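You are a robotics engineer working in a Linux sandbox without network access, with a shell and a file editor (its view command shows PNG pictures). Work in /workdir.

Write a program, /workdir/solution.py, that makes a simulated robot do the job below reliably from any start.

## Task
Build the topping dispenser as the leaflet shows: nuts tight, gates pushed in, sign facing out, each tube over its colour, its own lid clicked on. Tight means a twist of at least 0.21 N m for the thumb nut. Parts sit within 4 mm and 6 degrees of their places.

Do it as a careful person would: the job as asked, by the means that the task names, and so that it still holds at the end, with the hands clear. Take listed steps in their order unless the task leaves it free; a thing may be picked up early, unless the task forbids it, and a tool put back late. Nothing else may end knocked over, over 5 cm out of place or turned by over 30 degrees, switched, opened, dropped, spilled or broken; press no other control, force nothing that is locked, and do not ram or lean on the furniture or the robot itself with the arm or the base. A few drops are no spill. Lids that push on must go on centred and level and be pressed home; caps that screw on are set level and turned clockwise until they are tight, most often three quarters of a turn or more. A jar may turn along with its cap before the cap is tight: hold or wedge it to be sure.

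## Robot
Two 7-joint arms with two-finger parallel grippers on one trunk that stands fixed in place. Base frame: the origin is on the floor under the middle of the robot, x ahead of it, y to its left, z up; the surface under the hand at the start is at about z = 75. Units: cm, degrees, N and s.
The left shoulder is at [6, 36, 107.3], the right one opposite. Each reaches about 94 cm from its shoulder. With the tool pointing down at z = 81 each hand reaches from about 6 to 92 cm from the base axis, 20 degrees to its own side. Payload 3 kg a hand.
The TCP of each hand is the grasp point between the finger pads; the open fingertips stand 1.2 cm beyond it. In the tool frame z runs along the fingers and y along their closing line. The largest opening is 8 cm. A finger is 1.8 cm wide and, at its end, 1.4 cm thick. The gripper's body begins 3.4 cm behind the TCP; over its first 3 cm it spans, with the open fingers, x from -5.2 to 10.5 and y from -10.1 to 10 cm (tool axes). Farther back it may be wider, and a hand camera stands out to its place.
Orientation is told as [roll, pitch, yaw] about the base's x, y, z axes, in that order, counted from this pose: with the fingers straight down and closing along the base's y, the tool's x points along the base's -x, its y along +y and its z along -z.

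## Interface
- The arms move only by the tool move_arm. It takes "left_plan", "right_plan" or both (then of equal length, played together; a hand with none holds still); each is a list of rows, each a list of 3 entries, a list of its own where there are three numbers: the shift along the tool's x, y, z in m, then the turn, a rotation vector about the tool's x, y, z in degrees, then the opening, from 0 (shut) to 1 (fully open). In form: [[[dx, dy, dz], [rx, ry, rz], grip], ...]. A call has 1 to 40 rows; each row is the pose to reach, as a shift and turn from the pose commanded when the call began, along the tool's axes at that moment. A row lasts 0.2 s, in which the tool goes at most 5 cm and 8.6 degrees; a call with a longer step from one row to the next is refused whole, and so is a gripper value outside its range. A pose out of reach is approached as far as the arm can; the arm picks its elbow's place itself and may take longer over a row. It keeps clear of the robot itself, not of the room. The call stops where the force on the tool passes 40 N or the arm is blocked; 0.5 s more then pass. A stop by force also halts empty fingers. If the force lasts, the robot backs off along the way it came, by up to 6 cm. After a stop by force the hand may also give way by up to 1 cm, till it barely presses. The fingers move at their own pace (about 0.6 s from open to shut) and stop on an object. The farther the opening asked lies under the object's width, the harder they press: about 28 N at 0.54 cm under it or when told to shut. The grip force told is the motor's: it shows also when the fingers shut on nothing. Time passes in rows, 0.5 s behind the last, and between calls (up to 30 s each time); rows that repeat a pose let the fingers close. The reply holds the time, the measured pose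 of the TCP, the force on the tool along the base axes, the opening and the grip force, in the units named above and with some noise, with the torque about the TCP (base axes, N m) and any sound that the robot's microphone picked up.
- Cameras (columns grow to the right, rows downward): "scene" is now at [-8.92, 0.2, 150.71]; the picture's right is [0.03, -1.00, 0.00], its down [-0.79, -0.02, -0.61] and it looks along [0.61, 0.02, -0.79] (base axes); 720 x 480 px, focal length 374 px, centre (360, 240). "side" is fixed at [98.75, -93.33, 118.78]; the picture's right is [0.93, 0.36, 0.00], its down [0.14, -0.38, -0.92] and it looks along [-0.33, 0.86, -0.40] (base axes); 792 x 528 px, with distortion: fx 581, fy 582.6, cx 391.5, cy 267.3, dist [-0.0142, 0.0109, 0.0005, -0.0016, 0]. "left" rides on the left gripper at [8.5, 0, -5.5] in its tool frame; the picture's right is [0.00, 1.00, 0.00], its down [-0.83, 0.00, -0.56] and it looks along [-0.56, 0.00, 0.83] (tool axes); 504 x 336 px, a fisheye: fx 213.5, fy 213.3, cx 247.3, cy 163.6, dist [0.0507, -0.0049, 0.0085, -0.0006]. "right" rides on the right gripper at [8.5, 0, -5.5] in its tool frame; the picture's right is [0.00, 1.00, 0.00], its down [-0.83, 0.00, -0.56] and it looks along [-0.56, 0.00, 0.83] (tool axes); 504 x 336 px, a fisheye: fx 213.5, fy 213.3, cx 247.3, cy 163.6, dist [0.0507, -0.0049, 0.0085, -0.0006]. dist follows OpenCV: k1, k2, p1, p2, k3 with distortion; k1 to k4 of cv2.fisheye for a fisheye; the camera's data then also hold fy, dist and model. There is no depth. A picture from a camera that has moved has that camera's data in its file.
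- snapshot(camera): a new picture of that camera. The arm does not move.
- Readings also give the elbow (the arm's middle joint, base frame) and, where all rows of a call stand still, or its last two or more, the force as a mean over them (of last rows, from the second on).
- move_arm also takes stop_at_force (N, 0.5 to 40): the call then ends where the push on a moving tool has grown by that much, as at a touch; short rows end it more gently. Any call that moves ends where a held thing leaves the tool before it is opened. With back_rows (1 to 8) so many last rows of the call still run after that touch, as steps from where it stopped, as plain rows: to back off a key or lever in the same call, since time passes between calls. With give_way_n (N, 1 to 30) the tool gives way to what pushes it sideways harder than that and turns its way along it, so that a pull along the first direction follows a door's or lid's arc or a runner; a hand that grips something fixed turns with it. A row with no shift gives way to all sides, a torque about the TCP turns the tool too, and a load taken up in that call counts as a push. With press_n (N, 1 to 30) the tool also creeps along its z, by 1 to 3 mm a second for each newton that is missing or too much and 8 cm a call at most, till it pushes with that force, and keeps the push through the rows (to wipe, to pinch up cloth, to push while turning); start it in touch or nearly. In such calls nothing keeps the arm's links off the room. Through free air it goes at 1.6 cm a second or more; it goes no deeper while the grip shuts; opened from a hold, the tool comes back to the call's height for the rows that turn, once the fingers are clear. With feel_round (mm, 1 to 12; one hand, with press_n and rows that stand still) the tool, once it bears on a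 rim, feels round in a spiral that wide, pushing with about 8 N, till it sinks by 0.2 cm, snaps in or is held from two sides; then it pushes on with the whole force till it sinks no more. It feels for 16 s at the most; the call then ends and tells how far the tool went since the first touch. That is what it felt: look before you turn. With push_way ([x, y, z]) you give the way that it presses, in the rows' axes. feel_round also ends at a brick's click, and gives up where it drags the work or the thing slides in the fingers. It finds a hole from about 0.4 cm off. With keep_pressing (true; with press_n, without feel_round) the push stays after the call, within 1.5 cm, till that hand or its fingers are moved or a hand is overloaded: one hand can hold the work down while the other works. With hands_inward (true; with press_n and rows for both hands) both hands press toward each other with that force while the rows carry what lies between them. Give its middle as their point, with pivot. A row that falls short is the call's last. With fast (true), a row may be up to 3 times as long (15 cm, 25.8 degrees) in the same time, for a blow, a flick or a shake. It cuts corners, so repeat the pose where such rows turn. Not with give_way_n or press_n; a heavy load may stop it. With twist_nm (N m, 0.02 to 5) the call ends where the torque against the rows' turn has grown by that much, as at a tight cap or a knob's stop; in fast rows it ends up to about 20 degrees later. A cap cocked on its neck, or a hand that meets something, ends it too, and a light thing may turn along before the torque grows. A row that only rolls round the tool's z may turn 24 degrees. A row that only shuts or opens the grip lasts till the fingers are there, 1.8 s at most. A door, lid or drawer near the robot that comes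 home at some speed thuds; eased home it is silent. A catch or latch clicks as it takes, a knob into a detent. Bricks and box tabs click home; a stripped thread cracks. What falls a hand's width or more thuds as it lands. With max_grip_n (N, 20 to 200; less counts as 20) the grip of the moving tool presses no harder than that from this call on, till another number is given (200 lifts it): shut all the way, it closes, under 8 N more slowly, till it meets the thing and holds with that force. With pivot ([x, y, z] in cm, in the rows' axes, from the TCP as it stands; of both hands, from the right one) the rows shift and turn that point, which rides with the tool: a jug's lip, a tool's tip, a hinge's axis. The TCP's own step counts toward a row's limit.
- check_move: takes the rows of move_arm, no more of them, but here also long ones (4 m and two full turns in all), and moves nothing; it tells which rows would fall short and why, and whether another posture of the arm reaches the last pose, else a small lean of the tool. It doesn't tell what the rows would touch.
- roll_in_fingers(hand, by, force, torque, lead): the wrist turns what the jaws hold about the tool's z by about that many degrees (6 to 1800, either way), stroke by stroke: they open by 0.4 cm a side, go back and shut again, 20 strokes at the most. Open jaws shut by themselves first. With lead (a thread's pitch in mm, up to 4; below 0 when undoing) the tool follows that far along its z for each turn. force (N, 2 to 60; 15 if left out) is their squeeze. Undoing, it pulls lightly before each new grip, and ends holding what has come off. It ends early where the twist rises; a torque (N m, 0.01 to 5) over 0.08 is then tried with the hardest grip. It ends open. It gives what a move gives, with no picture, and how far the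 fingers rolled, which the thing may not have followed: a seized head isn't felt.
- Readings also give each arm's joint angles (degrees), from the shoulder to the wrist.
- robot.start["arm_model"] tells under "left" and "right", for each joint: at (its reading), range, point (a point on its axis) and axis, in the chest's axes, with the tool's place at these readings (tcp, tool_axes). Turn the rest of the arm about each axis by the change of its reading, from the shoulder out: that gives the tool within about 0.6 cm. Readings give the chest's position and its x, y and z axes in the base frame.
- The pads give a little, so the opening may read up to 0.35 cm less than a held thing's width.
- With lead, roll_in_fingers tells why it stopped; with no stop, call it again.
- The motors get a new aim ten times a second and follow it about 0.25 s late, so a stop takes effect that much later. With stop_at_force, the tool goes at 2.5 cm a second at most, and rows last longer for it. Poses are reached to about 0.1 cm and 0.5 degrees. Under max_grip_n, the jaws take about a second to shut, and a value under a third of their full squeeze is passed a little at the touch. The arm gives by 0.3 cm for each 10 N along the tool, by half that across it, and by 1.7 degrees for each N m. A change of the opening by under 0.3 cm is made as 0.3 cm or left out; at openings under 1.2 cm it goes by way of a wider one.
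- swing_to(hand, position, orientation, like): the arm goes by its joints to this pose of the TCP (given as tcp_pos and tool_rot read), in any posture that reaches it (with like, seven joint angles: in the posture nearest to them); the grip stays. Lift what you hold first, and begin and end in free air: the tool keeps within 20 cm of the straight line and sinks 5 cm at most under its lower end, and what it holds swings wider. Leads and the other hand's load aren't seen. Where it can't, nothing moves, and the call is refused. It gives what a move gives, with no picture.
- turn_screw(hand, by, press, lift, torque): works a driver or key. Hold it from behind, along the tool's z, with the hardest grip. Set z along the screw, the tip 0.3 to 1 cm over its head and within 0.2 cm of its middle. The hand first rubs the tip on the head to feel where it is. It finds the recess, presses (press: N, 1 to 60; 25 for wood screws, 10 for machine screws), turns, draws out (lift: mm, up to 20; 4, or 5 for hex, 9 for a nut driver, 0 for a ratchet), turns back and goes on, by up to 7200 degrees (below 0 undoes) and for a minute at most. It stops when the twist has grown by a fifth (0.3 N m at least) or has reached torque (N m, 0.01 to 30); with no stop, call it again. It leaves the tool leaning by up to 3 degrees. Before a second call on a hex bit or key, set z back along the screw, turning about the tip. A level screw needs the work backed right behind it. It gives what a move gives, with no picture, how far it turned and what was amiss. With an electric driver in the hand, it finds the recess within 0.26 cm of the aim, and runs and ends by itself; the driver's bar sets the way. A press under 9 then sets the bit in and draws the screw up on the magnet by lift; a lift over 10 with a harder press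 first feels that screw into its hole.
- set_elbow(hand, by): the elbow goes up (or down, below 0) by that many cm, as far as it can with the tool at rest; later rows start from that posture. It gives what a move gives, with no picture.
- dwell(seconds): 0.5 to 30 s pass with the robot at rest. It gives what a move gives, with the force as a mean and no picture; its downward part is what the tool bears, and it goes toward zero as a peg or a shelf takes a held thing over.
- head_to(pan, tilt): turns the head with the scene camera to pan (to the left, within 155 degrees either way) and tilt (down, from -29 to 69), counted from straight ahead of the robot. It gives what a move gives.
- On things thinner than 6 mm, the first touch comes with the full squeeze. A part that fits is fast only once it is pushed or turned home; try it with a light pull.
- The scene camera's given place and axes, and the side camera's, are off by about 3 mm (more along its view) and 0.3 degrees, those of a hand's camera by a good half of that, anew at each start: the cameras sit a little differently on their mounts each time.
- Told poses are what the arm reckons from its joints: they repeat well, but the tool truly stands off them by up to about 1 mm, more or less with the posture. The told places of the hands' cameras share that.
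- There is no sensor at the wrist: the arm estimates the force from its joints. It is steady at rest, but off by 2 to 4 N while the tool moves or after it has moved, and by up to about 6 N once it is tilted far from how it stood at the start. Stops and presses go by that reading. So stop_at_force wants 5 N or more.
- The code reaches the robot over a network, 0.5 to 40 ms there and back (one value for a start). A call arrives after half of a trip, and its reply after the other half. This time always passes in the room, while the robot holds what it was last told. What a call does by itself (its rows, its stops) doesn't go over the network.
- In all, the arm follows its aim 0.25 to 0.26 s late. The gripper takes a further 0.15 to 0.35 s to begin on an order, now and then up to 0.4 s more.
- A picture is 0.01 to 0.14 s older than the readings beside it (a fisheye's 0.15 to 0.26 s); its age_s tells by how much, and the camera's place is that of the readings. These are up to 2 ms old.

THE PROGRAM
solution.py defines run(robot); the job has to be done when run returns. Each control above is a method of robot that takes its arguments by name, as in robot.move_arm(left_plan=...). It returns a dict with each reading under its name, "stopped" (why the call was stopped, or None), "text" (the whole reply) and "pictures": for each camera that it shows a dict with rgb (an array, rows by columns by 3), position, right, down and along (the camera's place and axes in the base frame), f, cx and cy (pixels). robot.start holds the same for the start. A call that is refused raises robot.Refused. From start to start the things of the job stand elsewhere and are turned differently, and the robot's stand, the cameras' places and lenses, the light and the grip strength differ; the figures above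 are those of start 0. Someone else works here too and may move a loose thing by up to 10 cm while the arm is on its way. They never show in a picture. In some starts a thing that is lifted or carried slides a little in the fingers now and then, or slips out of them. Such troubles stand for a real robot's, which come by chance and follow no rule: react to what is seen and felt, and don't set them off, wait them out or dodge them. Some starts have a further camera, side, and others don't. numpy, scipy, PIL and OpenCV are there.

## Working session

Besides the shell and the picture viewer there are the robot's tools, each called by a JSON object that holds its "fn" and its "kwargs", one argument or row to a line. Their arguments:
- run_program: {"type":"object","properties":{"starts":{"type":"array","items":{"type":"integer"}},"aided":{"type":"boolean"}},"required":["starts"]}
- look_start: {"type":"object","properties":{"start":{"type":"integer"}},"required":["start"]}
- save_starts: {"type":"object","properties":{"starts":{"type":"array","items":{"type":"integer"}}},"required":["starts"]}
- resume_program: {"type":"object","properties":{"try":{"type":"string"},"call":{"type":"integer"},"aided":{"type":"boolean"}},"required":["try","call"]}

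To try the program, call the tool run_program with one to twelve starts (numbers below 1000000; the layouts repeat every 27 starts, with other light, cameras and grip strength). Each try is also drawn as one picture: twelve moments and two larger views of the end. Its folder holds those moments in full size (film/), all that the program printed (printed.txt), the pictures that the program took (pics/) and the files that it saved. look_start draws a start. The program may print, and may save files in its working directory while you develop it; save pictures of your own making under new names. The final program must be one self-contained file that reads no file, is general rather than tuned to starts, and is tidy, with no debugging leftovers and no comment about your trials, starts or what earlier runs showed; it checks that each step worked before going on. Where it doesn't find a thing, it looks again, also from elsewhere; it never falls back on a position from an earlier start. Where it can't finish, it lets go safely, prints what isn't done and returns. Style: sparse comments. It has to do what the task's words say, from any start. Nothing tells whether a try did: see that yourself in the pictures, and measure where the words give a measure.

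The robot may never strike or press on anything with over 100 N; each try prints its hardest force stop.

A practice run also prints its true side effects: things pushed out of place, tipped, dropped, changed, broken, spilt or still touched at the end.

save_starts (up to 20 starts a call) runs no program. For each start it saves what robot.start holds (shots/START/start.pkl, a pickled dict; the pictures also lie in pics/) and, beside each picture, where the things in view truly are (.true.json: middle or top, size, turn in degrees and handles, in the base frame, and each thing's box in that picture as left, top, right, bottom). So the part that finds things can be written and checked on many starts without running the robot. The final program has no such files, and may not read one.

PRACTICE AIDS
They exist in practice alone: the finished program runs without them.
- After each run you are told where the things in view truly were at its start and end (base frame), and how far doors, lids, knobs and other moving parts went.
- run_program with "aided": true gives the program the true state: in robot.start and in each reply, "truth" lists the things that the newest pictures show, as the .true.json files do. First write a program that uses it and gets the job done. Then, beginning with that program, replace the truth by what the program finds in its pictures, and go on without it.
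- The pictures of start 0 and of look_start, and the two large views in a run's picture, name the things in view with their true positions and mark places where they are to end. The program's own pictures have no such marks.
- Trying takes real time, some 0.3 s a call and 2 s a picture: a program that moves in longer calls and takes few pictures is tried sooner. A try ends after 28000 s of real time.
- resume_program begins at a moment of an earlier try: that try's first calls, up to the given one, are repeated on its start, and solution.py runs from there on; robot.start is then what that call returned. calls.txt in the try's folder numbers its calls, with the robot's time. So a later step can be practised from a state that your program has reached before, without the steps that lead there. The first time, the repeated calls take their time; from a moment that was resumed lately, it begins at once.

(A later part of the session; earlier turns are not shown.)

```bash
cd /workdir && wc -l src/*.py && nproc && uptime
```

```text
   305 src/10_geometry.py
   238 src/20_parts.py
   270 src/30_view.py
   186 src/40_find.py
   117 src/45_bench.py
   355 src/50_arm.py
   442 src/60_plan.py
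   447 src/70_handle.py
   253 src/90_run.py
  2613 total
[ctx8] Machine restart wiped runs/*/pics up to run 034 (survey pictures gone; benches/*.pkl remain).
2
 00:22:36 up  4:02,  0 users,  load average: 0.01, 0.17, 1.07
```

```bash
cd /workdir && cat src/90_run.py
```

```text
# ---------------------------------------------------------------- the leaflet's steps

ATTEMPTS = 6
OUTLINES = {BRIDGE: HALF_BUILT, TUBE: BUILT}


class Builder(Worker):
    def __init__(self, robot):
        super().__init__(robot)
        self.fitted, self.holder_home = {}, None

    def survey(self):
        tour = self.tour()
        for hand, views in tour.items():
            align_with_fingertips(views)
            hand.mount = inverse(views[0].tool) @ views[0].pose
            hand.grey = np.median([view.grey for view in views], axis=0)
            for view in views:
                view.grey = hand.grey
        views = sum(tour.values(), [])
        bench = Bench(views)
        bench.things += bench.search(LARGE + SMALL, views, bench.things)
        self.bench = self.rig.bench = bench
        for kind in (Counter(LARGE + SMALL) - Counter(thing.kind for thing in bench.things)).elements():
            missing = Thing(kind, bench.table.pose)
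            self.find_again(missing)
            bench.things.append(missing)
        holder = bench.the(HOLDER)
        bench.things.append(Thing(SIGN, holder.pose @ IN_HOLDER, parent=holder))
        for hand, own in tour.items():
            own += self.look_round(hand, bench.the(STAND).centre + (0, 10 * hand.side, 0))
        views = sum(tour.values(), [])
        for thing in bench.every(*LARGE, *SMALL):
            self.refit(thing, views)
        calibrate(list(tour.values()), bench.things)
        for hand, own in tour.items():
            log("mount", difference(np.eye(4), inverse(hand.mount) @ inverse(own[0].tool) @ own[0].pose), len(own))  #DEV
            hand.mount = inverse(own[0].tool) @ own[0].pose
        tubes = sorted(bench.every(TUBE), key=lambda tube: pinkness(tube, views, bench.things))
        for tube, flavour in zip(tubes, ("green", "brown", "pink")):
            tube.flavour = flavour
        self.planner = Planner(self.rig)

    def draw_post(self, draw):
        """Slides the stand by a post, lifting that end a little so that it doesn't dig in. Tells whether it did."""
        rig, stand = self.rig, self.bench.the(STAND)
        for _ in range(3):
            draw = replace(draw, start=stand.pose)
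            if np.linalg.norm(post_of(draw.poses[-1], draw.side) - post_of(stand.pose, draw.side)) < 0.7:
                return True
            hand, path = self.planner.post_grip(draw)
            if not hand or self.planner.in_the_way(draw.poses, 0.5):
                break
            rig.make_ready(hand)
            rig.travel(hand, raised(path[0], 9), FULLY_OPEN)
            if self.confirm(stand, hand):
                rig.set_jaws(hand, 4)
                if rig.move(hand, path[0], 0.5, stop_at_force=8) and apart(hand.pose, path[0])[0] > 0.5:
                    raise Trouble("the fingers met something beside the post")
                rig.set_jaws(hand, 0)
                log("  draw", draw.course.__name__, hand.name, P(stand.pose), P(draw.poses[-1]), hand.gap)  #DEV
                if abs(hand.gap - POST_WIDTH) < 0.5:
                    rig.play({hand: [raised(tool, POST_LIFT) for tool in path[:1] * 2 + path] + path[-1:] * 2})
                    self.bench.relocate(stand, draw.poses[-1])
                rig.set_jaws(hand, 4)
                rig.move(hand, raised(hand.pose, 6), 1)
                self.measure_stand(hand)
                return post_travel(stand.pose, draw.poses[-1]) < 8
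        return False

    def place_stand(self):
        """Brings the stand to where both hands will reach its front, clearing its way first."""
        stand, planner = self.bench.the(STAND), self.planner
        for _ in range(5):
            if planner.in_reach(stand.pose, 0.5) and planner.finished(stand.pose).holder_move(0.7):
                break
            draws, blocking = planner.stand_move()
            planner.dispenser.pose = draws[-1].goal
            log(" stand", P(stand.pose), [(d.course.__name__, d.side, P(d.poses[-1])) for d in draws], [thing.kind.name for thing in blocking])  #DEV
            for thing in sorted(blocking, key=lambda each: each.kind not in LARGE):
                if thing in planner.in_the_way(passed_by(draws)):
                    self.clear_away(thing, [Thing(STAND, pose) for pose in passed_by(draws)[::-3]])
            for draw in draws:
                if not self.draw_post(draw):
                    break
        else:
            raise Trouble("the stand doesn't come within reach")
        planner.dispenser.pose = stand.pose

    def read_sign(self, sign, holder):
        """Measures where the sign stands and which way it faces."""
        views = self.look_round(self.nearer_hand(sign.centre), sign.centre)
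        if not self.refit(holder, views):
            self.find_again(holder)
        blockers = self.bench.blockers(sign)
        labels = [colourfulness(holder.pose @ turn(z=yaw) @ IN_HOLDER, views, blockers) for yaw in (0, 180)]
        log("  labels", labels)  #DEV
        if labels[1] > labels[0]:
            self.bench.relocate(holder, holder.pose @ turn(z=180))
            self.holder_home = None if self.holder_home is None else self.holder_home @ turn(z=180)
        self.refit(sign, views, IN_PLACE, SURE)

    def clamp_sign(self, sign, stand):
        """Takes the sign between both hands, as one hand round it would not fit under the bridge."""
        rig, wide = self.rig, self.planner.sign_team(stand.pose, 1)
        for hand in rig.hands:
            rig.park(hand)
        for hand in rig.hands:
            rig.travel(hand, raised(sign.pose @ wide[hand], 4), FULLY_OPEN)
        if not self.refit(sign, [rig.look(hand) for hand in rig.hands], FIXED):
            raise Trouble("the sign isn't where it was")
        if rig.carry(wide, between(raised(sign.pose, 4), sign.pose, 0.4, 5), stop_at_force=8):
            raise Trouble("the fingers met something beside the sign")
        slack = self.squeeze(wide, sign)
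        for wider in (0.5, 0.2, 0, -0.1, -0.2):
            team = self.planner.sign_team(stand.pose, wider)
            rig.carry(team, [sign.pose] * 3)
            log("  squeeze", wider, self.squeeze(team, sign) - slack, [hand.gap for hand in team])  #DEV
            if wider <= 0 and self.squeeze(team, sign) - slack > 6:
                return team
        rig.carry(wide, [sign.pose] * 2)
        raise Trouble("the sign isn't between the fingers")

    def squeeze(self, team, sign):
        return np.mean([np.sign(offset[0, 3]) * hand.reading("contact_force") @ sign.pose[:3, 0]
                        for hand, offset in team.items()])

    def lower_sign(self, team, sign, seat):
        """Carries the sign to a slot and tries round its mouth till it goes in."""
        rig = self.rig
        path = rig.route(team, raised(sign.pose, 2), seat.pose(3), sign)
        if path is None:
            return False
        rig.carry(team, between(sign.pose, raised(sign.pose, 2), 0.4, 5) + path)
        sign.parent = None
        for x, y in sorted(itertools.product((0, 0.12, -0.12), repeat=2), key=np.count_nonzero):
            held = sign.pose = seat.pose(1.8)
            rig.carry(team, [held] * 4)
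            views = [rig.look(hand) for hand in team]
            for thing in (seat.parent, sign):
                self.refit(thing, views, IN_PLACE, SEEN)
            aim = seat.pose() @ shift(x, y) @ inverse(sign.pose) @ held
            rig.carry(team, [raised(aim, 1.6)] * 3)
            rig.carry(team, between(raised(aim, 1.6), raised(aim, 0.15), 0.12, 5), stop_at_force=7)
            short = max(hand.pose[2, 3] - (aim @ offset)[2, 3] for hand, offset in team.items())
            sign.pose = raised(aim, short)
            log("  sign", x, y, short, self.squeeze(team, sign), [hand.reading("contact_force") for hand in team])  #DEV
            if short < 0.6 and self.sticking_out(sign, seat, [rig.look(hand) for hand in team]) < 0.9:
                sign.parent = seat.parent
                return True
        return False

    def fit_sign(self):
        rig, planner = self.rig, self.planner
        sign, holder, stand = map(self.bench.the, (SIGN, HOLDER, STAND))
        self.measure_stand(*rig.hands)
        self.read_sign(sign, holder)
        if not planner.sign_in_reach(sign.pose, 0.4):
            self.holder_home = holder.pose if self.holder_home is None else self.holder_home
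            self.relay(holder, lambda: planner.holder_move(1.5, 0.9, 0.4))
            self.read_sign(sign, holder)
        team = self.clamp_sign(sign, stand)
        for seat in (Seat(stand, IN_CLIPS, 1.2), Seat(holder, IN_HOLDER, 1.0)):
            if self.lower_sign(team, sign, seat):
                break
        wide = planner.sign_team(stand.pose, 1)
        for _ in range(2):
            rig.carry(wide, [sign.pose] * 2)
        rig.carry(wide, between(sign.pose, sign.pose @ shift(0, -0.5, 5), 0.7, 5))
        sign.pose = seat.pose()
        if sign.parent is not stand or not any(self.in_place(sign, hand) for hand in team):
            raise Trouble("the sign isn't in its clips")

    def return_holder(self):
        holder, planner = self.bench.the(HOLDER), self.planner
        if self.holder_home is not None:
            self.relay(holder, lambda: planner.grasp(planner.site(holder), planner.site(holder, self.holder_home)))

    def fit(self, kind, place, parent, offset, depth, finish=None, **options):
        parent = self.bench.the(STAND) if parent is STAND else self.fitted[parent]
        seat, thing = Seat(parent, shift(*offset), depth, **options), self.fitted.get((kind, place))
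        if thing and not self.in_place(thing, self.nearer_hand(thing.centre), seat.stiff):
            del self.fitted[kind, place]
            thing.parent = None
            self.find_again(thing)
        if (kind, place) not in self.fitted:
            for other in self.bench.loose if kind in OUTLINES else ():
                if self.planner.shut_in(other, OUTLINES[kind]):
                    self.clear_away(other, [])
            self.rig.heard = ""
            self.fitted[kind, place] = self.install([each for each in self.bench.every(kind) if not each.parent
                                                     and each.flavour in (None, FLAVOURS[place + 1])], seat)
        if finish:
            finish(self.fitted[kind, place])

    def steps(self):
        def step(kind, *arguments, **options):
            return kind.name, partial(self.fit, kind, *arguments, **options)

        yield "finding the parts", self.survey
        yield "stand", self.place_stand
        yield step(TRAY, 0, STAND, (0, ROW_Y, BASE_TOP), 0.4)
        for k in COLUMNS:
            yield step(CUP, k, (TRAY, 0), (k * PITCH, 0, TRAY_FLOOR), 0.5)
        yield step(BRIDGE, 0, STAND, (0, ROW_Y, POST_TOP), 2.3)
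        for k in SIDES:
            yield step(NUT, k, (BRIDGE, 0), (k * POST_X, 0, 1.2), 1.12, self.tighten, stiff=1.1)
        for k in COLUMNS:
            yield step(VALVE, k, (BRIDGE, 0), (k * PITCH, 0, -1), 2.2)
        for k in COLUMNS:
            yield step(GATE, k, (VALVE, k), (0, -0.65, 2.76), 5.03, axis=(0, 1, 0), gripping=True)
        for k in COLUMNS:
            yield step(TUBE, k, (VALVE, k), (0, 0, 4.04), 1.46)
        for k, lid in zip(COLUMNS, LIDS):
            yield step(lid, 0, (TUBE, k), (0, 0, 8.4), 0.8, self.click, stiff=0.15)
        yield "sign", self.fit_sign
        yield "putting the sign's holder back", self.return_holder

    def persist(self, step):
        for hand in self.rig.hands:
            hand.failures.clear()
        for attempt in range(ATTEMPTS):
            try:
                if attempt and self.planner:
                    self.recover()
                return step()
            except Trouble as trouble:
                log("TROUBLE", trouble)  #DEV
                if attempt == ATTEMPTS - 1:
                    raise

    def withdraw(self):
        for hand, action in itertools.product(self.rig.hands, (self.set_aside, self.lower_load, self.rig.park)):
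            with contextlib.suppress(Trouble):
                action(hand)

    def build(self):
        steps = list(self.steps())
        for number, (name, step) in enumerate(steps):
            if skip(self, name): continue  #DEV
            try:
                self.persist(step)
            except Trouble as trouble:
                print(f"Stopped, because {trouble}. Not done: {', '.join(name for name, _ in steps[number:])}.")
                break
        if self.bench:
            self.withdraw()


def run(robot):
    Builder(robot).build()
```

```bash
cd /workdir && cat src/70_handle.py
```

```text
# ---------------------------------------------------------------- handling parts

SURVEY = [(x, pitch, ys) for x, pitch in ((70, 0), (60, 15), (41, 20)) for ys in ((38, -12), (12, -38))]
NUT_TORQUE, NUT_LEAD, NUT_STROKE = 0.3, 1.25, 270
SLOT_TRIES = ((0, 0, 0.4), (0, 0.12, 0.4), (0, -0.1, 0.4), (0.15, 0, 0.45), (-0.15, 0, 0.45), (0, 0, 0.8))  # x, z, lag
IN_HAND = (0.1, 0.03, 0, 0, 0, 0)
SUNK = (0, 0.03, 0.3, 0, 4, 0)
SLID = (0.3, 0.03, 0.3, 1, 4, 0.5)
IN_PLACE = (0.12, 0.12, 0, 0, 0, 1)
FIXED = (0.001, 0.001, 0, 0, 0, 0)
IN_SLOT = (0.2, 0.2, 0, 0, 0, 1)
ASKEW = (0.3, 0.3, 0.2, 3, 3, 3)


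class Worker:
    """Looks at parts, takes them, puts them down and fits them."""

    def __init__(self, robot):
        self.rig = Rig(robot)
        self.bench = self.planner = None

    def tour(self, height=107):
        """Takes pictures of the whole table with both hands, from above everything."""
        rig, views = self.rig, {hand: [] for hand in self.rig.hands}
        for hand in rig.hands:
            if self.bench:
                rig.park(hand)
            hand.opening = FULLY_OPEN
        rig.play({hand: between(hand.pose, raised(hand.pose, 108 - hand.pose[2, 3]), 3, 7) for hand in rig.hands})
        for x, pitch, ys in SURVEY:
            goals = {hand: pointing_down((x, y, height), 0, pitch) for hand, y in zip(rig.hands, ys)}
            rig.play({hand: between(hand.pose, goal, 3.5, 7) + [goal] for hand, goal in goals.items()})
            for hand in rig.hands:
                views[hand].append(rig.look(hand))
        return views

    def refit(self, thing, views, sigma=ON_TABLE, least=POSSIBLE):
        """Refines a thing's pose, but not its height, and tells whether it was seen where it is expected."""
        kind, parts = thing.kind, [thing]
        if kind is HOLDER:
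            kind, parts = self.bench.whole(thing), [thing, *self.bench.riders(thing)]
        seen = examine(kind, thing.pose, views, self.bench.others(*parts), sigma, reach=15, starts=100)
        log("  refit", thing.kind.name, P(seen.pose), difference(thing.pose, seen.pose), seen.score)  #DEV
        if seen.score < least:
            return False
        self.bench.relocate(thing, seen.pose)
        thing.score = seen.score
        return True

    def look_round(self, hand, point):
        """Views of a point from some sides."""
        views = []
        self.rig.make_ready(hand)
        for yaw in (0, -70, 70):
            out = unit((point - hand.shoulder) * (1, 1, 0))
            heading = np.degrees(np.arctan2(out[1], out[0])) + yaw
            for back, pitch, height in itertools.product((0, 6, -8, 12, -16, 20), (0, 20), (20, 33)):
                pose = pointing_down((*(point - back * out)[:2], TABLE_Z + height), heading, pitch)
                own = hand.balls(pose, FULLY_OPEN)
                if (hand.slack(pose) > 1 and self.rig.rooms(own, [self.bench.wall, *self.bench.things]).min() > 2
                        and self.rig.route(hand.alone, hand.pose, pose)):
                    self.rig.travel(hand, pose, FULLY_OPEN)
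                    views.append(self.rig.look(hand))
                    break
        return views

    def nearer_hand(self, point):
        return self.rig.hands[int(point[1] < 0)]

    def places_to_search(self, thing, kind, views, known):
        """A thing's last place, then likely places round it, then likely places all over the table."""
        places = [thing.centre]
        yield thing.centre
        for reach in (28, 150):
            if reach > 28:
                views += sum(self.tour(110).values(), [])
            guesses = self.bench.guesses(kind, views, known, thing.centre, reach)
            fresh = (guess.centre for guess in guesses if cdist([guess.centre], places).min() > 3)
            for place in itertools.islice(fresh, 3):
                places.append(place)
                yield place

    def find_again(self, thing):
        """Looks closely at the places where a thing may be, till it is seen for sure."""
        bench, views, visited = self.bench, [], []
        kind = bench.whole(thing)
        known = bench.others(thing, *bench.riders(thing), *self.rig.lost)
        best = Thing(kind, thing.pose, 0)
        for place in self.places_to_search(thing, kind, views, known):
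            if all(np.linalg.norm(place - other) > 10 for other in visited):
                visited.append(place)
                views += self.look_round(self.nearer_hand(place), place)
                self.check_neighbours(place, views[-3:], known)
            found = bench.guesses(kind, views, known, place, kind.shape.radius + 4)[:3]
            found.append(examine(kind, thing.pose, views, known, reach=15, starts=100))
            best = max([best] + [leaning(each, views, known) for each in found], key=lambda each: each.score)
            log("  searched", kind.name, place, [(P(each.pose), round(float(each.score), 2)) for each in found + [best]])  #DEV
            if best.score > SURE:
                break
        if best.score < (SEEN if np.linalg.norm(best.pose[:3, 3] - thing.pose[:3, 3]) > 0.5 else FAINT):
            raise Trouble(f"the {kind.name} can't be found")
        bench.relocate(thing, best.pose)
        thing.score = best.score

    def check_neighbours(self, place, views, known):
        """Takes the loose parts near a place that are no longer seen there from the known to the lost things."""
        for other in self.bench.loose:
            if other in known and np.linalg.norm(other.centre - place) < 15 and not self.refit(other, views, least=SEEN):
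                known.remove(other)
                self.rig.lost.insert(0, other)

    def measure_stand(self, *hands):
        stand = self.bench.the(STAND)
        views = [view for hand in hands for view in self.look_round(hand, stand.centre)]
        if not self.refit(stand, views, least=SEEN):
            self.find_again(stand)
        for bridge in self.bench.every(BRIDGE):
            if bridge.parent:
                self.refit(bridge, views, IN_PLACE)

    def confirm(self, thing, hand):
        """Looks at a thing from where the hand is. Tells whether it is still about where it was."""
        before, view = thing.pose, self.rig.look(hand)
        for other in self.bench.loose:
            if other is not thing and np.linalg.norm(other.centre - thing.centre) < 13:
                self.refit(other, [view], least=SURE)
        if not self.refit(thing, [view], least=np.clip(0.6 * thing.score, FAINT, SEEN)):
            self.find_again(thing)
            return False
        distance, angle = apart(before, thing.pose)
        return distance < 0.8 and (angle < 6 or not thing.kind.period)

    def take(self, thing, plan):
        """Takes a thing by the grasp that plan() gives, following it if it has been moved."""
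        rig = self.rig
        for _ in range(8):
            grasp = plan()
            if grasp is None:
                raise Trouble(f"there is no way to take the {thing.kind.name}")
            hand, tool = grasp.hand, thing.pose @ grasp.take
            log(" take", thing.kind.name, P(thing.pose), hand.name, grasp.grip, "lean %.0f" % lean_of(tool), grasp.cost)  #DEV
            tips = over_table(hand.balls(tool, grasp.grip.width)) + TABLE_Z
            hover = thing.surface()[:, 2].max() + 2.2 - tips
            rig.make_ready(hand)
            above, end = raised(tool, max(hover + 5, TABLE_Z + 12 - tips)), grasp.goal @ inverse(grasp.hold)
            if not (rig.stops(hand, hand.pose, above) and rig.stops(hand, above, raised(end, 6), thing, grasp.hold)):
                log("  no way", bool(rig.stops(hand, hand.pose, above)))  #DEV
                hand.failures.append(tool)
                continue
            rig.travel(hand, above, FULLY_OPEN)
            if self.confirm(thing, hand):
                rig.move(hand, raised(thing.pose @ grasp.take, hover), 1.5)
                if self.confirm(thing, hand):
                    break
        else:
            raise Trouble(f"the {thing.kind.name} can't be made out")
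        tool = thing.pose @ grasp.take
        rig.set_jaws(hand, grasp.grip.width + grasp.grip.play)
        rig.move(hand, raised(tool, hover - 1.5))
        if rig.move(hand, tool, 0.35, stop_at_force=6) and apart(hand.pose, tool)[0] > 0.25:
            hand.failures.append(tool)
            raise Trouble(f"the fingers met something over the {thing.kind.name}")
        rig.settle_at(hand, tool)
        rig.set_jaws(hand, 0, GENTLE if thing.kind in SMALL else FIRM)
        log("  gripped", hand.gap, hand.reading("grasp_force"), hand.reading("contact_force"), difference(tool, hand.pose))  #DEV
        width = grasp.grip.width
        if not (0.3 if grasp.grip.rough else max(width - 0.5, 0.2 * width)) < hand.gap < width + 0.3:
            rig.set_jaws(hand, max(hand.gap + 0.6, grasp.grip.width + grasp.grip.play))
            raise Trouble(f"the {thing.kind.name} wasn't gripped well")
        miss = difference(np.eye(4), inverse(hand.pose) @ tool) * (1, 0, 1, 0, 1, 0)
        hand.load, hand.hold = thing, nudged(np.eye(4), miss) @ grasp.hold
        hand.grip = replace(grasp.grip, width=min(width, hand.gap + 0.3))
        rig.move(hand, raised(tool, 2), 0.6)
        return grasp

    def check_hold(self, hand, view):
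        """Measures how the load lies in the fingers."""
        options = []
        for sigma, reach, doubt in ((IN_HAND, 6, 0), (SUNK, 24, 0.1), (SLID, 24, 0.17)):
            hold, score = fit(hand.load.kind.shape, hand.hold, [view.in_tool_frame()], sigma, (), reach,
                              inverse(hand.hold)[:3, 3], 12 * reach)
            options.append((score - (doubt or min(apart(hand.hold, hold)[0] ** 2 * 4, 0.12)), hold))
        hold = max(options, key=lambda option: option[0])[1]
        log("  hold", difference(hand.hold, options[0][1])[:2], options[0][0], *([] if hold is options[0][1] else [x for s, h in options[1:] for x in ("SLID", difference(hand.hold, h), s)]), "gap", hand.gap)  #DEV
        hand.hold = hold
        self.bench.relocate(hand.load, hand.pose @ hold)

    def release(self, hand):
        hand.load = None
        self.rig.set_jaws(hand, hand.gap + 0.2 + min(hand.grip.play, 1))
        self.rig.move(hand, raised(hand.pose, 4), 0.8)

    def put_down(self, hand, goal):
        rig, thing = self.rig, hand.load
        rig.travel(hand, raised(goal @ inverse(hand.hold), 3))
        self.check_hold(hand, rig.look(hand))
        tool = goal @ inverse(hand.hold)
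        if not rig.move(hand, raised(tool, 0.4), 0.4, stop_at_force=6):
            rig.move(hand, raised(tool, -0.1), 0.15, stop_at_force=6)
        if hand.pose[2, 3] > tool[2, 3] + 0.8:
            raise Trouble(f"something is in the way under the {thing.kind.name}")
        self.release(hand)
        self.bench.relocate(thing, thing.kind.settled(goal))

    def set_aside(self, hand):
        if hand.load:
            self.put_down(hand, self.planner.parking(hand))

    def lower_load(self, hand):
        """Lets the load down on whatever is under it."""
        if hand.load:
            self.rig.move(hand, raised(hand.pose, TABLE_Z - hand.load.surface()[:, 2].min()), 0.3, stop_at_force=6)
            self.release(hand)

    def relay(self, thing, plan):
        grasp = self.take(thing, plan)
        self.put_down(grasp.hand, grasp.goal)

    def clear_away(self, thing, reserved):
        self.make_room(thing, reserved)
        if thing.kind in LARGE and not self.planner.stopover(thing, reserved=reserved):
            place, tenants = self.planner.vacancy(thing, reserved)
            for other in tenants:
                self.clear_away(other, [*reserved, place, *[Thing(ELBOW_ROOM, each.pose) for each in (thing, place)]])
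        self.relay(thing, lambda: self.planner.stopover(thing, reserved=reserved))

    def make_room(self, thing, reserved=()):
        reserved = [*reserved, Thing(ELBOW_ROOM, shift(*thing.centre))]
        for other in self.planner.crowders(thing):
            self.relay(other, lambda: self.planner.stopover(other, reserved=reserved))

    def aim(self, hand, seat):
        """Brings the load to the mouth of its seat, looking at both on the way."""
        rig, parent, views = self.rig, seat.parent, []
        for height in (6, 1.5):
            rig.move(hand, seat.hover(hand, height))
            views.append(rig.look(hand))
            self.check_hold(hand, views[-1])
            if (views[-1].sees(parent.surface(100), self.bench.blockers(parent)).mean() > 0.25
                    and not self.refit(parent, views, FIXED if parent.kind is STAND else IN_PLACE, FAINT)):
                raise Trouble(f"the {parent.kind.name} isn't where it was")
        rig.move(hand, seat.pose(seat.depth + 0.8) @ inverse(hand.hold), 0.5, max_grip_n=FIRM)
        rig.settle_at(hand, seat.pose(seat.depth + 0.4) @ inverse(hand.hold),
                      apply(hand.hold, hand.load.kind.leads), seat.way)

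    def shortfall(self, hand, seat):
        return (seat.pose() - hand.load.pose)[:3, 3] @ seat.way

    def slide_in(self, hand, seat):
        """Lowers the load into its seat, feeling round where it catches and pushing where it is tight, and lets go."""
        rig, home, mouth = self.rig, max(seat.stiff + 0.2, seat.depth / 6), max(seat.depth - 0.22, 0.2)
        rig.travel(hand, seat.hover(hand))
        for _ in range(3):
            self.aim(hand, seat)
            rig.move(hand, seat.pose(-0.3) @ inverse(hand.hold), 0.15, stop_at_force=7)
            log("  short", self.shortfall(hand, seat))  #DEV
            if self.shortfall(hand, seat) > mouth:
                before = hand.pose  #DEV
                rig.play({hand: [hand.pose] * 3}, press_n=12, feel_round=3,
                         push_way=(seat.way @ hand.pose[:3, :3]).tolist())
                log("  felt", self.shortfall(hand, seat), difference(np.eye(4), inverse(before) @ hand.pose))  #DEV
            if home < self.shortfall(hand, seat) < mouth:
                rig.move(hand, seat.pose(-1) @ inverse(hand.hold), 0.15, stop_at_force=22)
                log("  pushed", self.shortfall(hand, seat))  #DEV
            short = self.shortfall(hand, seat)
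            if short < home:
                return self.release(hand)
            rig.move(hand, shift(*seat.way * (short - seat.depth - 1.5)) @ hand.pose, 0.4)
        raise Trouble(f"the {hand.load.kind.name} doesn't go home")

    @contextlib.contextmanager
    def held_down(self, hand, seat):
        """Has the other hand hold the stand down, as it would tip under a push from the front."""
        rig, helper = self.rig, self.rig.other(hand)
        rig.travel(hand, seat.hover(hand))
        rig.set_jaws(helper, BRACE_GAP)
        tool = next((tool for tool in self.planner.braces(helper, seat, hand.hold, 0.7)
                     if rig.route(helper.alone, helper.pose, raised(tool, 2))), None)
        if tool is None:
            hand.failures.append(seat.pose() @ inverse(hand.hold))
            raise Trouble("the other hand can't hold the stand")
        log("  brace", helper.name, P(inverse(self.bench.the(STAND).pose) @ tool), tool[:3, 2])  #DEV
        rig.travel(helper, raised(tool, 2))
        rig.settle_at(helper, raised(tool, 0.4))
        rig.play({helper: [raised(tool, 0.4)] * 8}, press_n=30, keep_pressing=True, push_way=(-tool[2, :3]).tolist())
        log("  braced", difference(tool, helper.pose), helper.reading("contact_force"))  #DEV
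        try:
            yield
        finally:
            rig.move(helper, raised(tool, 2.5), 0.4)

    def shove(self, hand, seat, lag):
        """Pushes the load home in short steps that each correct its line, unless it lags at the mouth."""
        commanded, mouth, start = hand.pose, seat.depth - 0.6, self.shortfall(hand, seat)
        for short in np.r_[np.arange(start - 0.5, mouth - 0.5, -0.25), spread(-0.5, min(start, mouth - 0.3), 0.5)[-2::-1]]:
            goal = seat.pose(short) @ inverse(hand.hold)
            commanded = commanded @ inverse(hand.pose) @ goal
            if self.rig.move(hand, goal, 0.13, stop_at_force=25):
                commanded = hand.pose
                break
            log("  shove", short, difference(np.eye(4), inverse(seat.pose(short)) @ hand.load.pose)[:4], hand.reading("contact_force"), self.rig.other(hand).reading("contact_force"))  #DEV
            if hand.reading("contact_force") @ seat.way < -30 or self.shortfall(hand, seat) > max(short + lag, mouth):
                break
        eased = seat.pose(max(self.shortfall(hand, seat) + 0.2, -0.2)) @ inverse(hand.hold)
        self.rig.move(hand, hand.pose @ inverse(commanded) @ eased, 0.3)

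    def push_in(self, hand, seat):
        """Pushes the load into a slot that grips it and lets go. Takes hold again while it is seen to stick out."""
        rig, thing = self.rig, hand.load
        with self.held_down(hand, seat):
            for x, z, lag in SLOT_TRIES:
                slot = replace(seat, offset=seat.offset @ shift(x, 0, z))
                self.aim(hand, slot)
                self.shove(hand, slot, lag)
                if self.shortfall(hand, slot) < seat.depth - 1.5:
                    break
                rig.move(hand, slot.pose(seat.depth + 1.5) @ inverse(hand.hold), 0.2)
            else:
                raise Trouble(f"the {thing.kind.name} has missed its slot")
            for _ in range(3):
                self.release(hand)
                short = self.sticking_out(thing, seat, [rig.look(hand)])
                if short < 0.3:
                    return
                tool = seat.pose(short) @ inverse(hand.hold)
                rig.play({hand: between(hand.pose, raised(tool, 4), 1, 5) + between(raised(tool, 4), tool, 0.5, 5)})
                rig.set_jaws(hand, 0)
                hand.load, thing.pose = thing, hand.pose @ hand.hold
                self.shove(hand, seat, lag)
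            self.release(hand)

    def sticking_out(self, thing, seat, views):
        self.refit(seat.parent, views, IN_PLACE, SURE)
        seen = max((examine(thing.kind, seat.pose(short), views, self.bench.others(thing), IN_SLOT, reach=9, starts=30)
                    for short in np.linspace(0, seat.depth, 11)), key=lambda each: each.score)
        log("  sticks out", difference(np.eye(4), inverse(seat.pose()) @ seen.pose), seen.score)  #DEV
        return (seat.pose() - seen.pose)[:3, 3] @ seat.way if seen.score > SEEN else 0

    def come_over(self, point, opening):
        """Brings the handier hand over a point, pointing down, with its last joint in the middle of its range."""
        tool = pointing_down(point)
        hand = max(self.rig.hands, key=lambda each: 10 * min(each.slack(tool), 4) + each.side * point[1]
                   - apart(each.pose, tool)[0] / 3)
        tool = tool @ turn(z=hand.side * (hand.posture(tool)[0][6] + 45))
        self.rig.make_ready(hand)
        self.rig.travel(hand, raised(tool, 3), opening)
        return hand, tool

    def roll(self, hand, tool, angle):
        """Winds the wrist back and rolls a nut by one stroke, clear of the joint's limits. Tells whether it is tight."""
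        rig, tool = self.rig, raised(tool, hand.pose[2, 3] - tool[2, 3])
        start = -hand.side * (hand.posture(hand.pose)[0][6] + 45)
        path = [tool @ turn(z=part) for part in np.linspace(start, -angle / 2, int(abs(start + angle / 2) / 8) + 2)]
        rig.play({hand: path + path[-1:]})
        rig.raise_elbow(hand, 2)
        reply = rig.call("roll_in_fingers", hand=hand.name, by=angle, force=20, lead=np.sign(angle) * NUT_LEAD,
                         torque=NUT_TORQUE if angle > 0 else 3 * NUT_TORQUE)
        log("  rolled", hand.reading("joint angles"))  #DEV
        hand.opening = hand.gap
        return "torque asked for" in (reply["stopped"] or "")

    def screw(self, nut, strokes):
        rig = self.rig
        hand, tool = self.come_over(apply(nut.pose, (0, 0, 2.65)), 4.6)
        rig.settle_at(hand, tool)
        tight = any(self.roll(hand, tool, angle) for angle in strokes)
        rig.move(hand, raised(hand.pose, 9), 1.5)
        self.measure_stand(hand)
        return tight

    def tighten(self, nut):
        """Screws a nut down. One that stops short of the bridge is undone a little first."""
        for undoing in (0, 2):
            tight = self.screw(nut, [-NUT_STROKE] * undoing + [NUT_STROKE] * 14)
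            if tight and self.touch(apply(nut.pose, (0, 0, NUT_HEIGHT)), 6) < 0.3:
                return
        raise Trouble("the thumb nut doesn't get tight on the bridge")

    def touch(self, point, force):
        """Presses down at a point with the shut fingers. Gives how far over it they stop."""
        rig = self.rig
        hand, tool = self.come_over(point + FINGERTIP * UP, 0)
        rig.settle_at(hand, raised(tool, 1.5))
        rig.move(hand, raised(tool, -2.3), 0.1, stop_at_force=force)
        height = hand.pose[2, 3] - tool[2, 3]
        rig.move(hand, raised(tool, 3), 0.5)
        log("  touched", height)  #DEV
        return height

    def click(self, lid):
        for force in (28, 37):
            height = self.touch(apply(lid.pose, (0, 0, 1.4)), force)
            log("  pressed", height, self.rig.heard)  #DEV
            if "snap" in self.rig.heard:
                break
        if height > (0.35 if "snap" in self.rig.heard else 0.15):
            raise Trouble(f"the {lid.kind.name} doesn't click on")

    def install(self, things, seat):
        """Fits the handiest of some like parts and returns it."""
        planner = self.planner

        def direct(thing):
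            return planner.grasp(planner.site(thing), planner.target(thing, seat))

        grasps = {thing: direct(thing) for thing in things}
        thing = min(things, key=lambda each: grasps[each].cost if grasps[each] else 2000 - planner.site(each).open())
        if not grasps[thing]:
            self.make_room(thing)
            for _ in range(4):
                if not direct(thing):
                    self.relay(thing, lambda: planner.stopover(thing, planner.target(thing, seat)))
        hand = self.take(thing, lambda: direct(thing)).hand
        (self.push_in if seat.gripping else self.slide_in)(hand, seat)
        thing.pose = seat.pose()
        if not self.in_place(thing, hand, seat.stiff):
            self.rig.lost.append(thing)
            raise Trouble(f"the {thing.kind.name} isn't in its place")
        thing.parent = seat.parent
        return thing

    def in_place(self, thing, hand, proud=0.0):
        """Whether a part is seen where it belongs, from where the hand is or else from round it."""
        for look in (lambda: [self.rig.look(hand)], lambda: self.look_round(hand, thing.centre)):
            seen = examine(thing.kind, raised(thing.pose, proud / 2), look(), self.bench.others(thing), ASKEW,
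                           reach=15, starts=100)
            distance, angle = apart(raised(thing.pose, proud / 2), seen.pose)
            log("  seated", difference(thing.pose, seen.pose), seen.score)  #DEV
            if seen.score > POSSIBLE and distance < 0.5 + proud / 2 and angle < 8:
                return True
        return False

    def recover(self):
        """Puts down what the hands still hold after a trouble, and looks for what has got lost or moved."""
        rig = self.rig
        for hand in rig.hands:
            if hand.load:
                self.set_aside(hand)
            elif hand.opening < FULLY_OPEN:
                rig.set_jaws(hand, hand.gap + (hand.opening == 0))
                rig.move(hand, raised(hand.pose, 4), 1)
        self.measure_stand(self.nearer_hand(self.bench.the(STAND).centre))
        while rig.lost:
            self.find_again(rig.lost[-1])
            rig.lost.pop()
```

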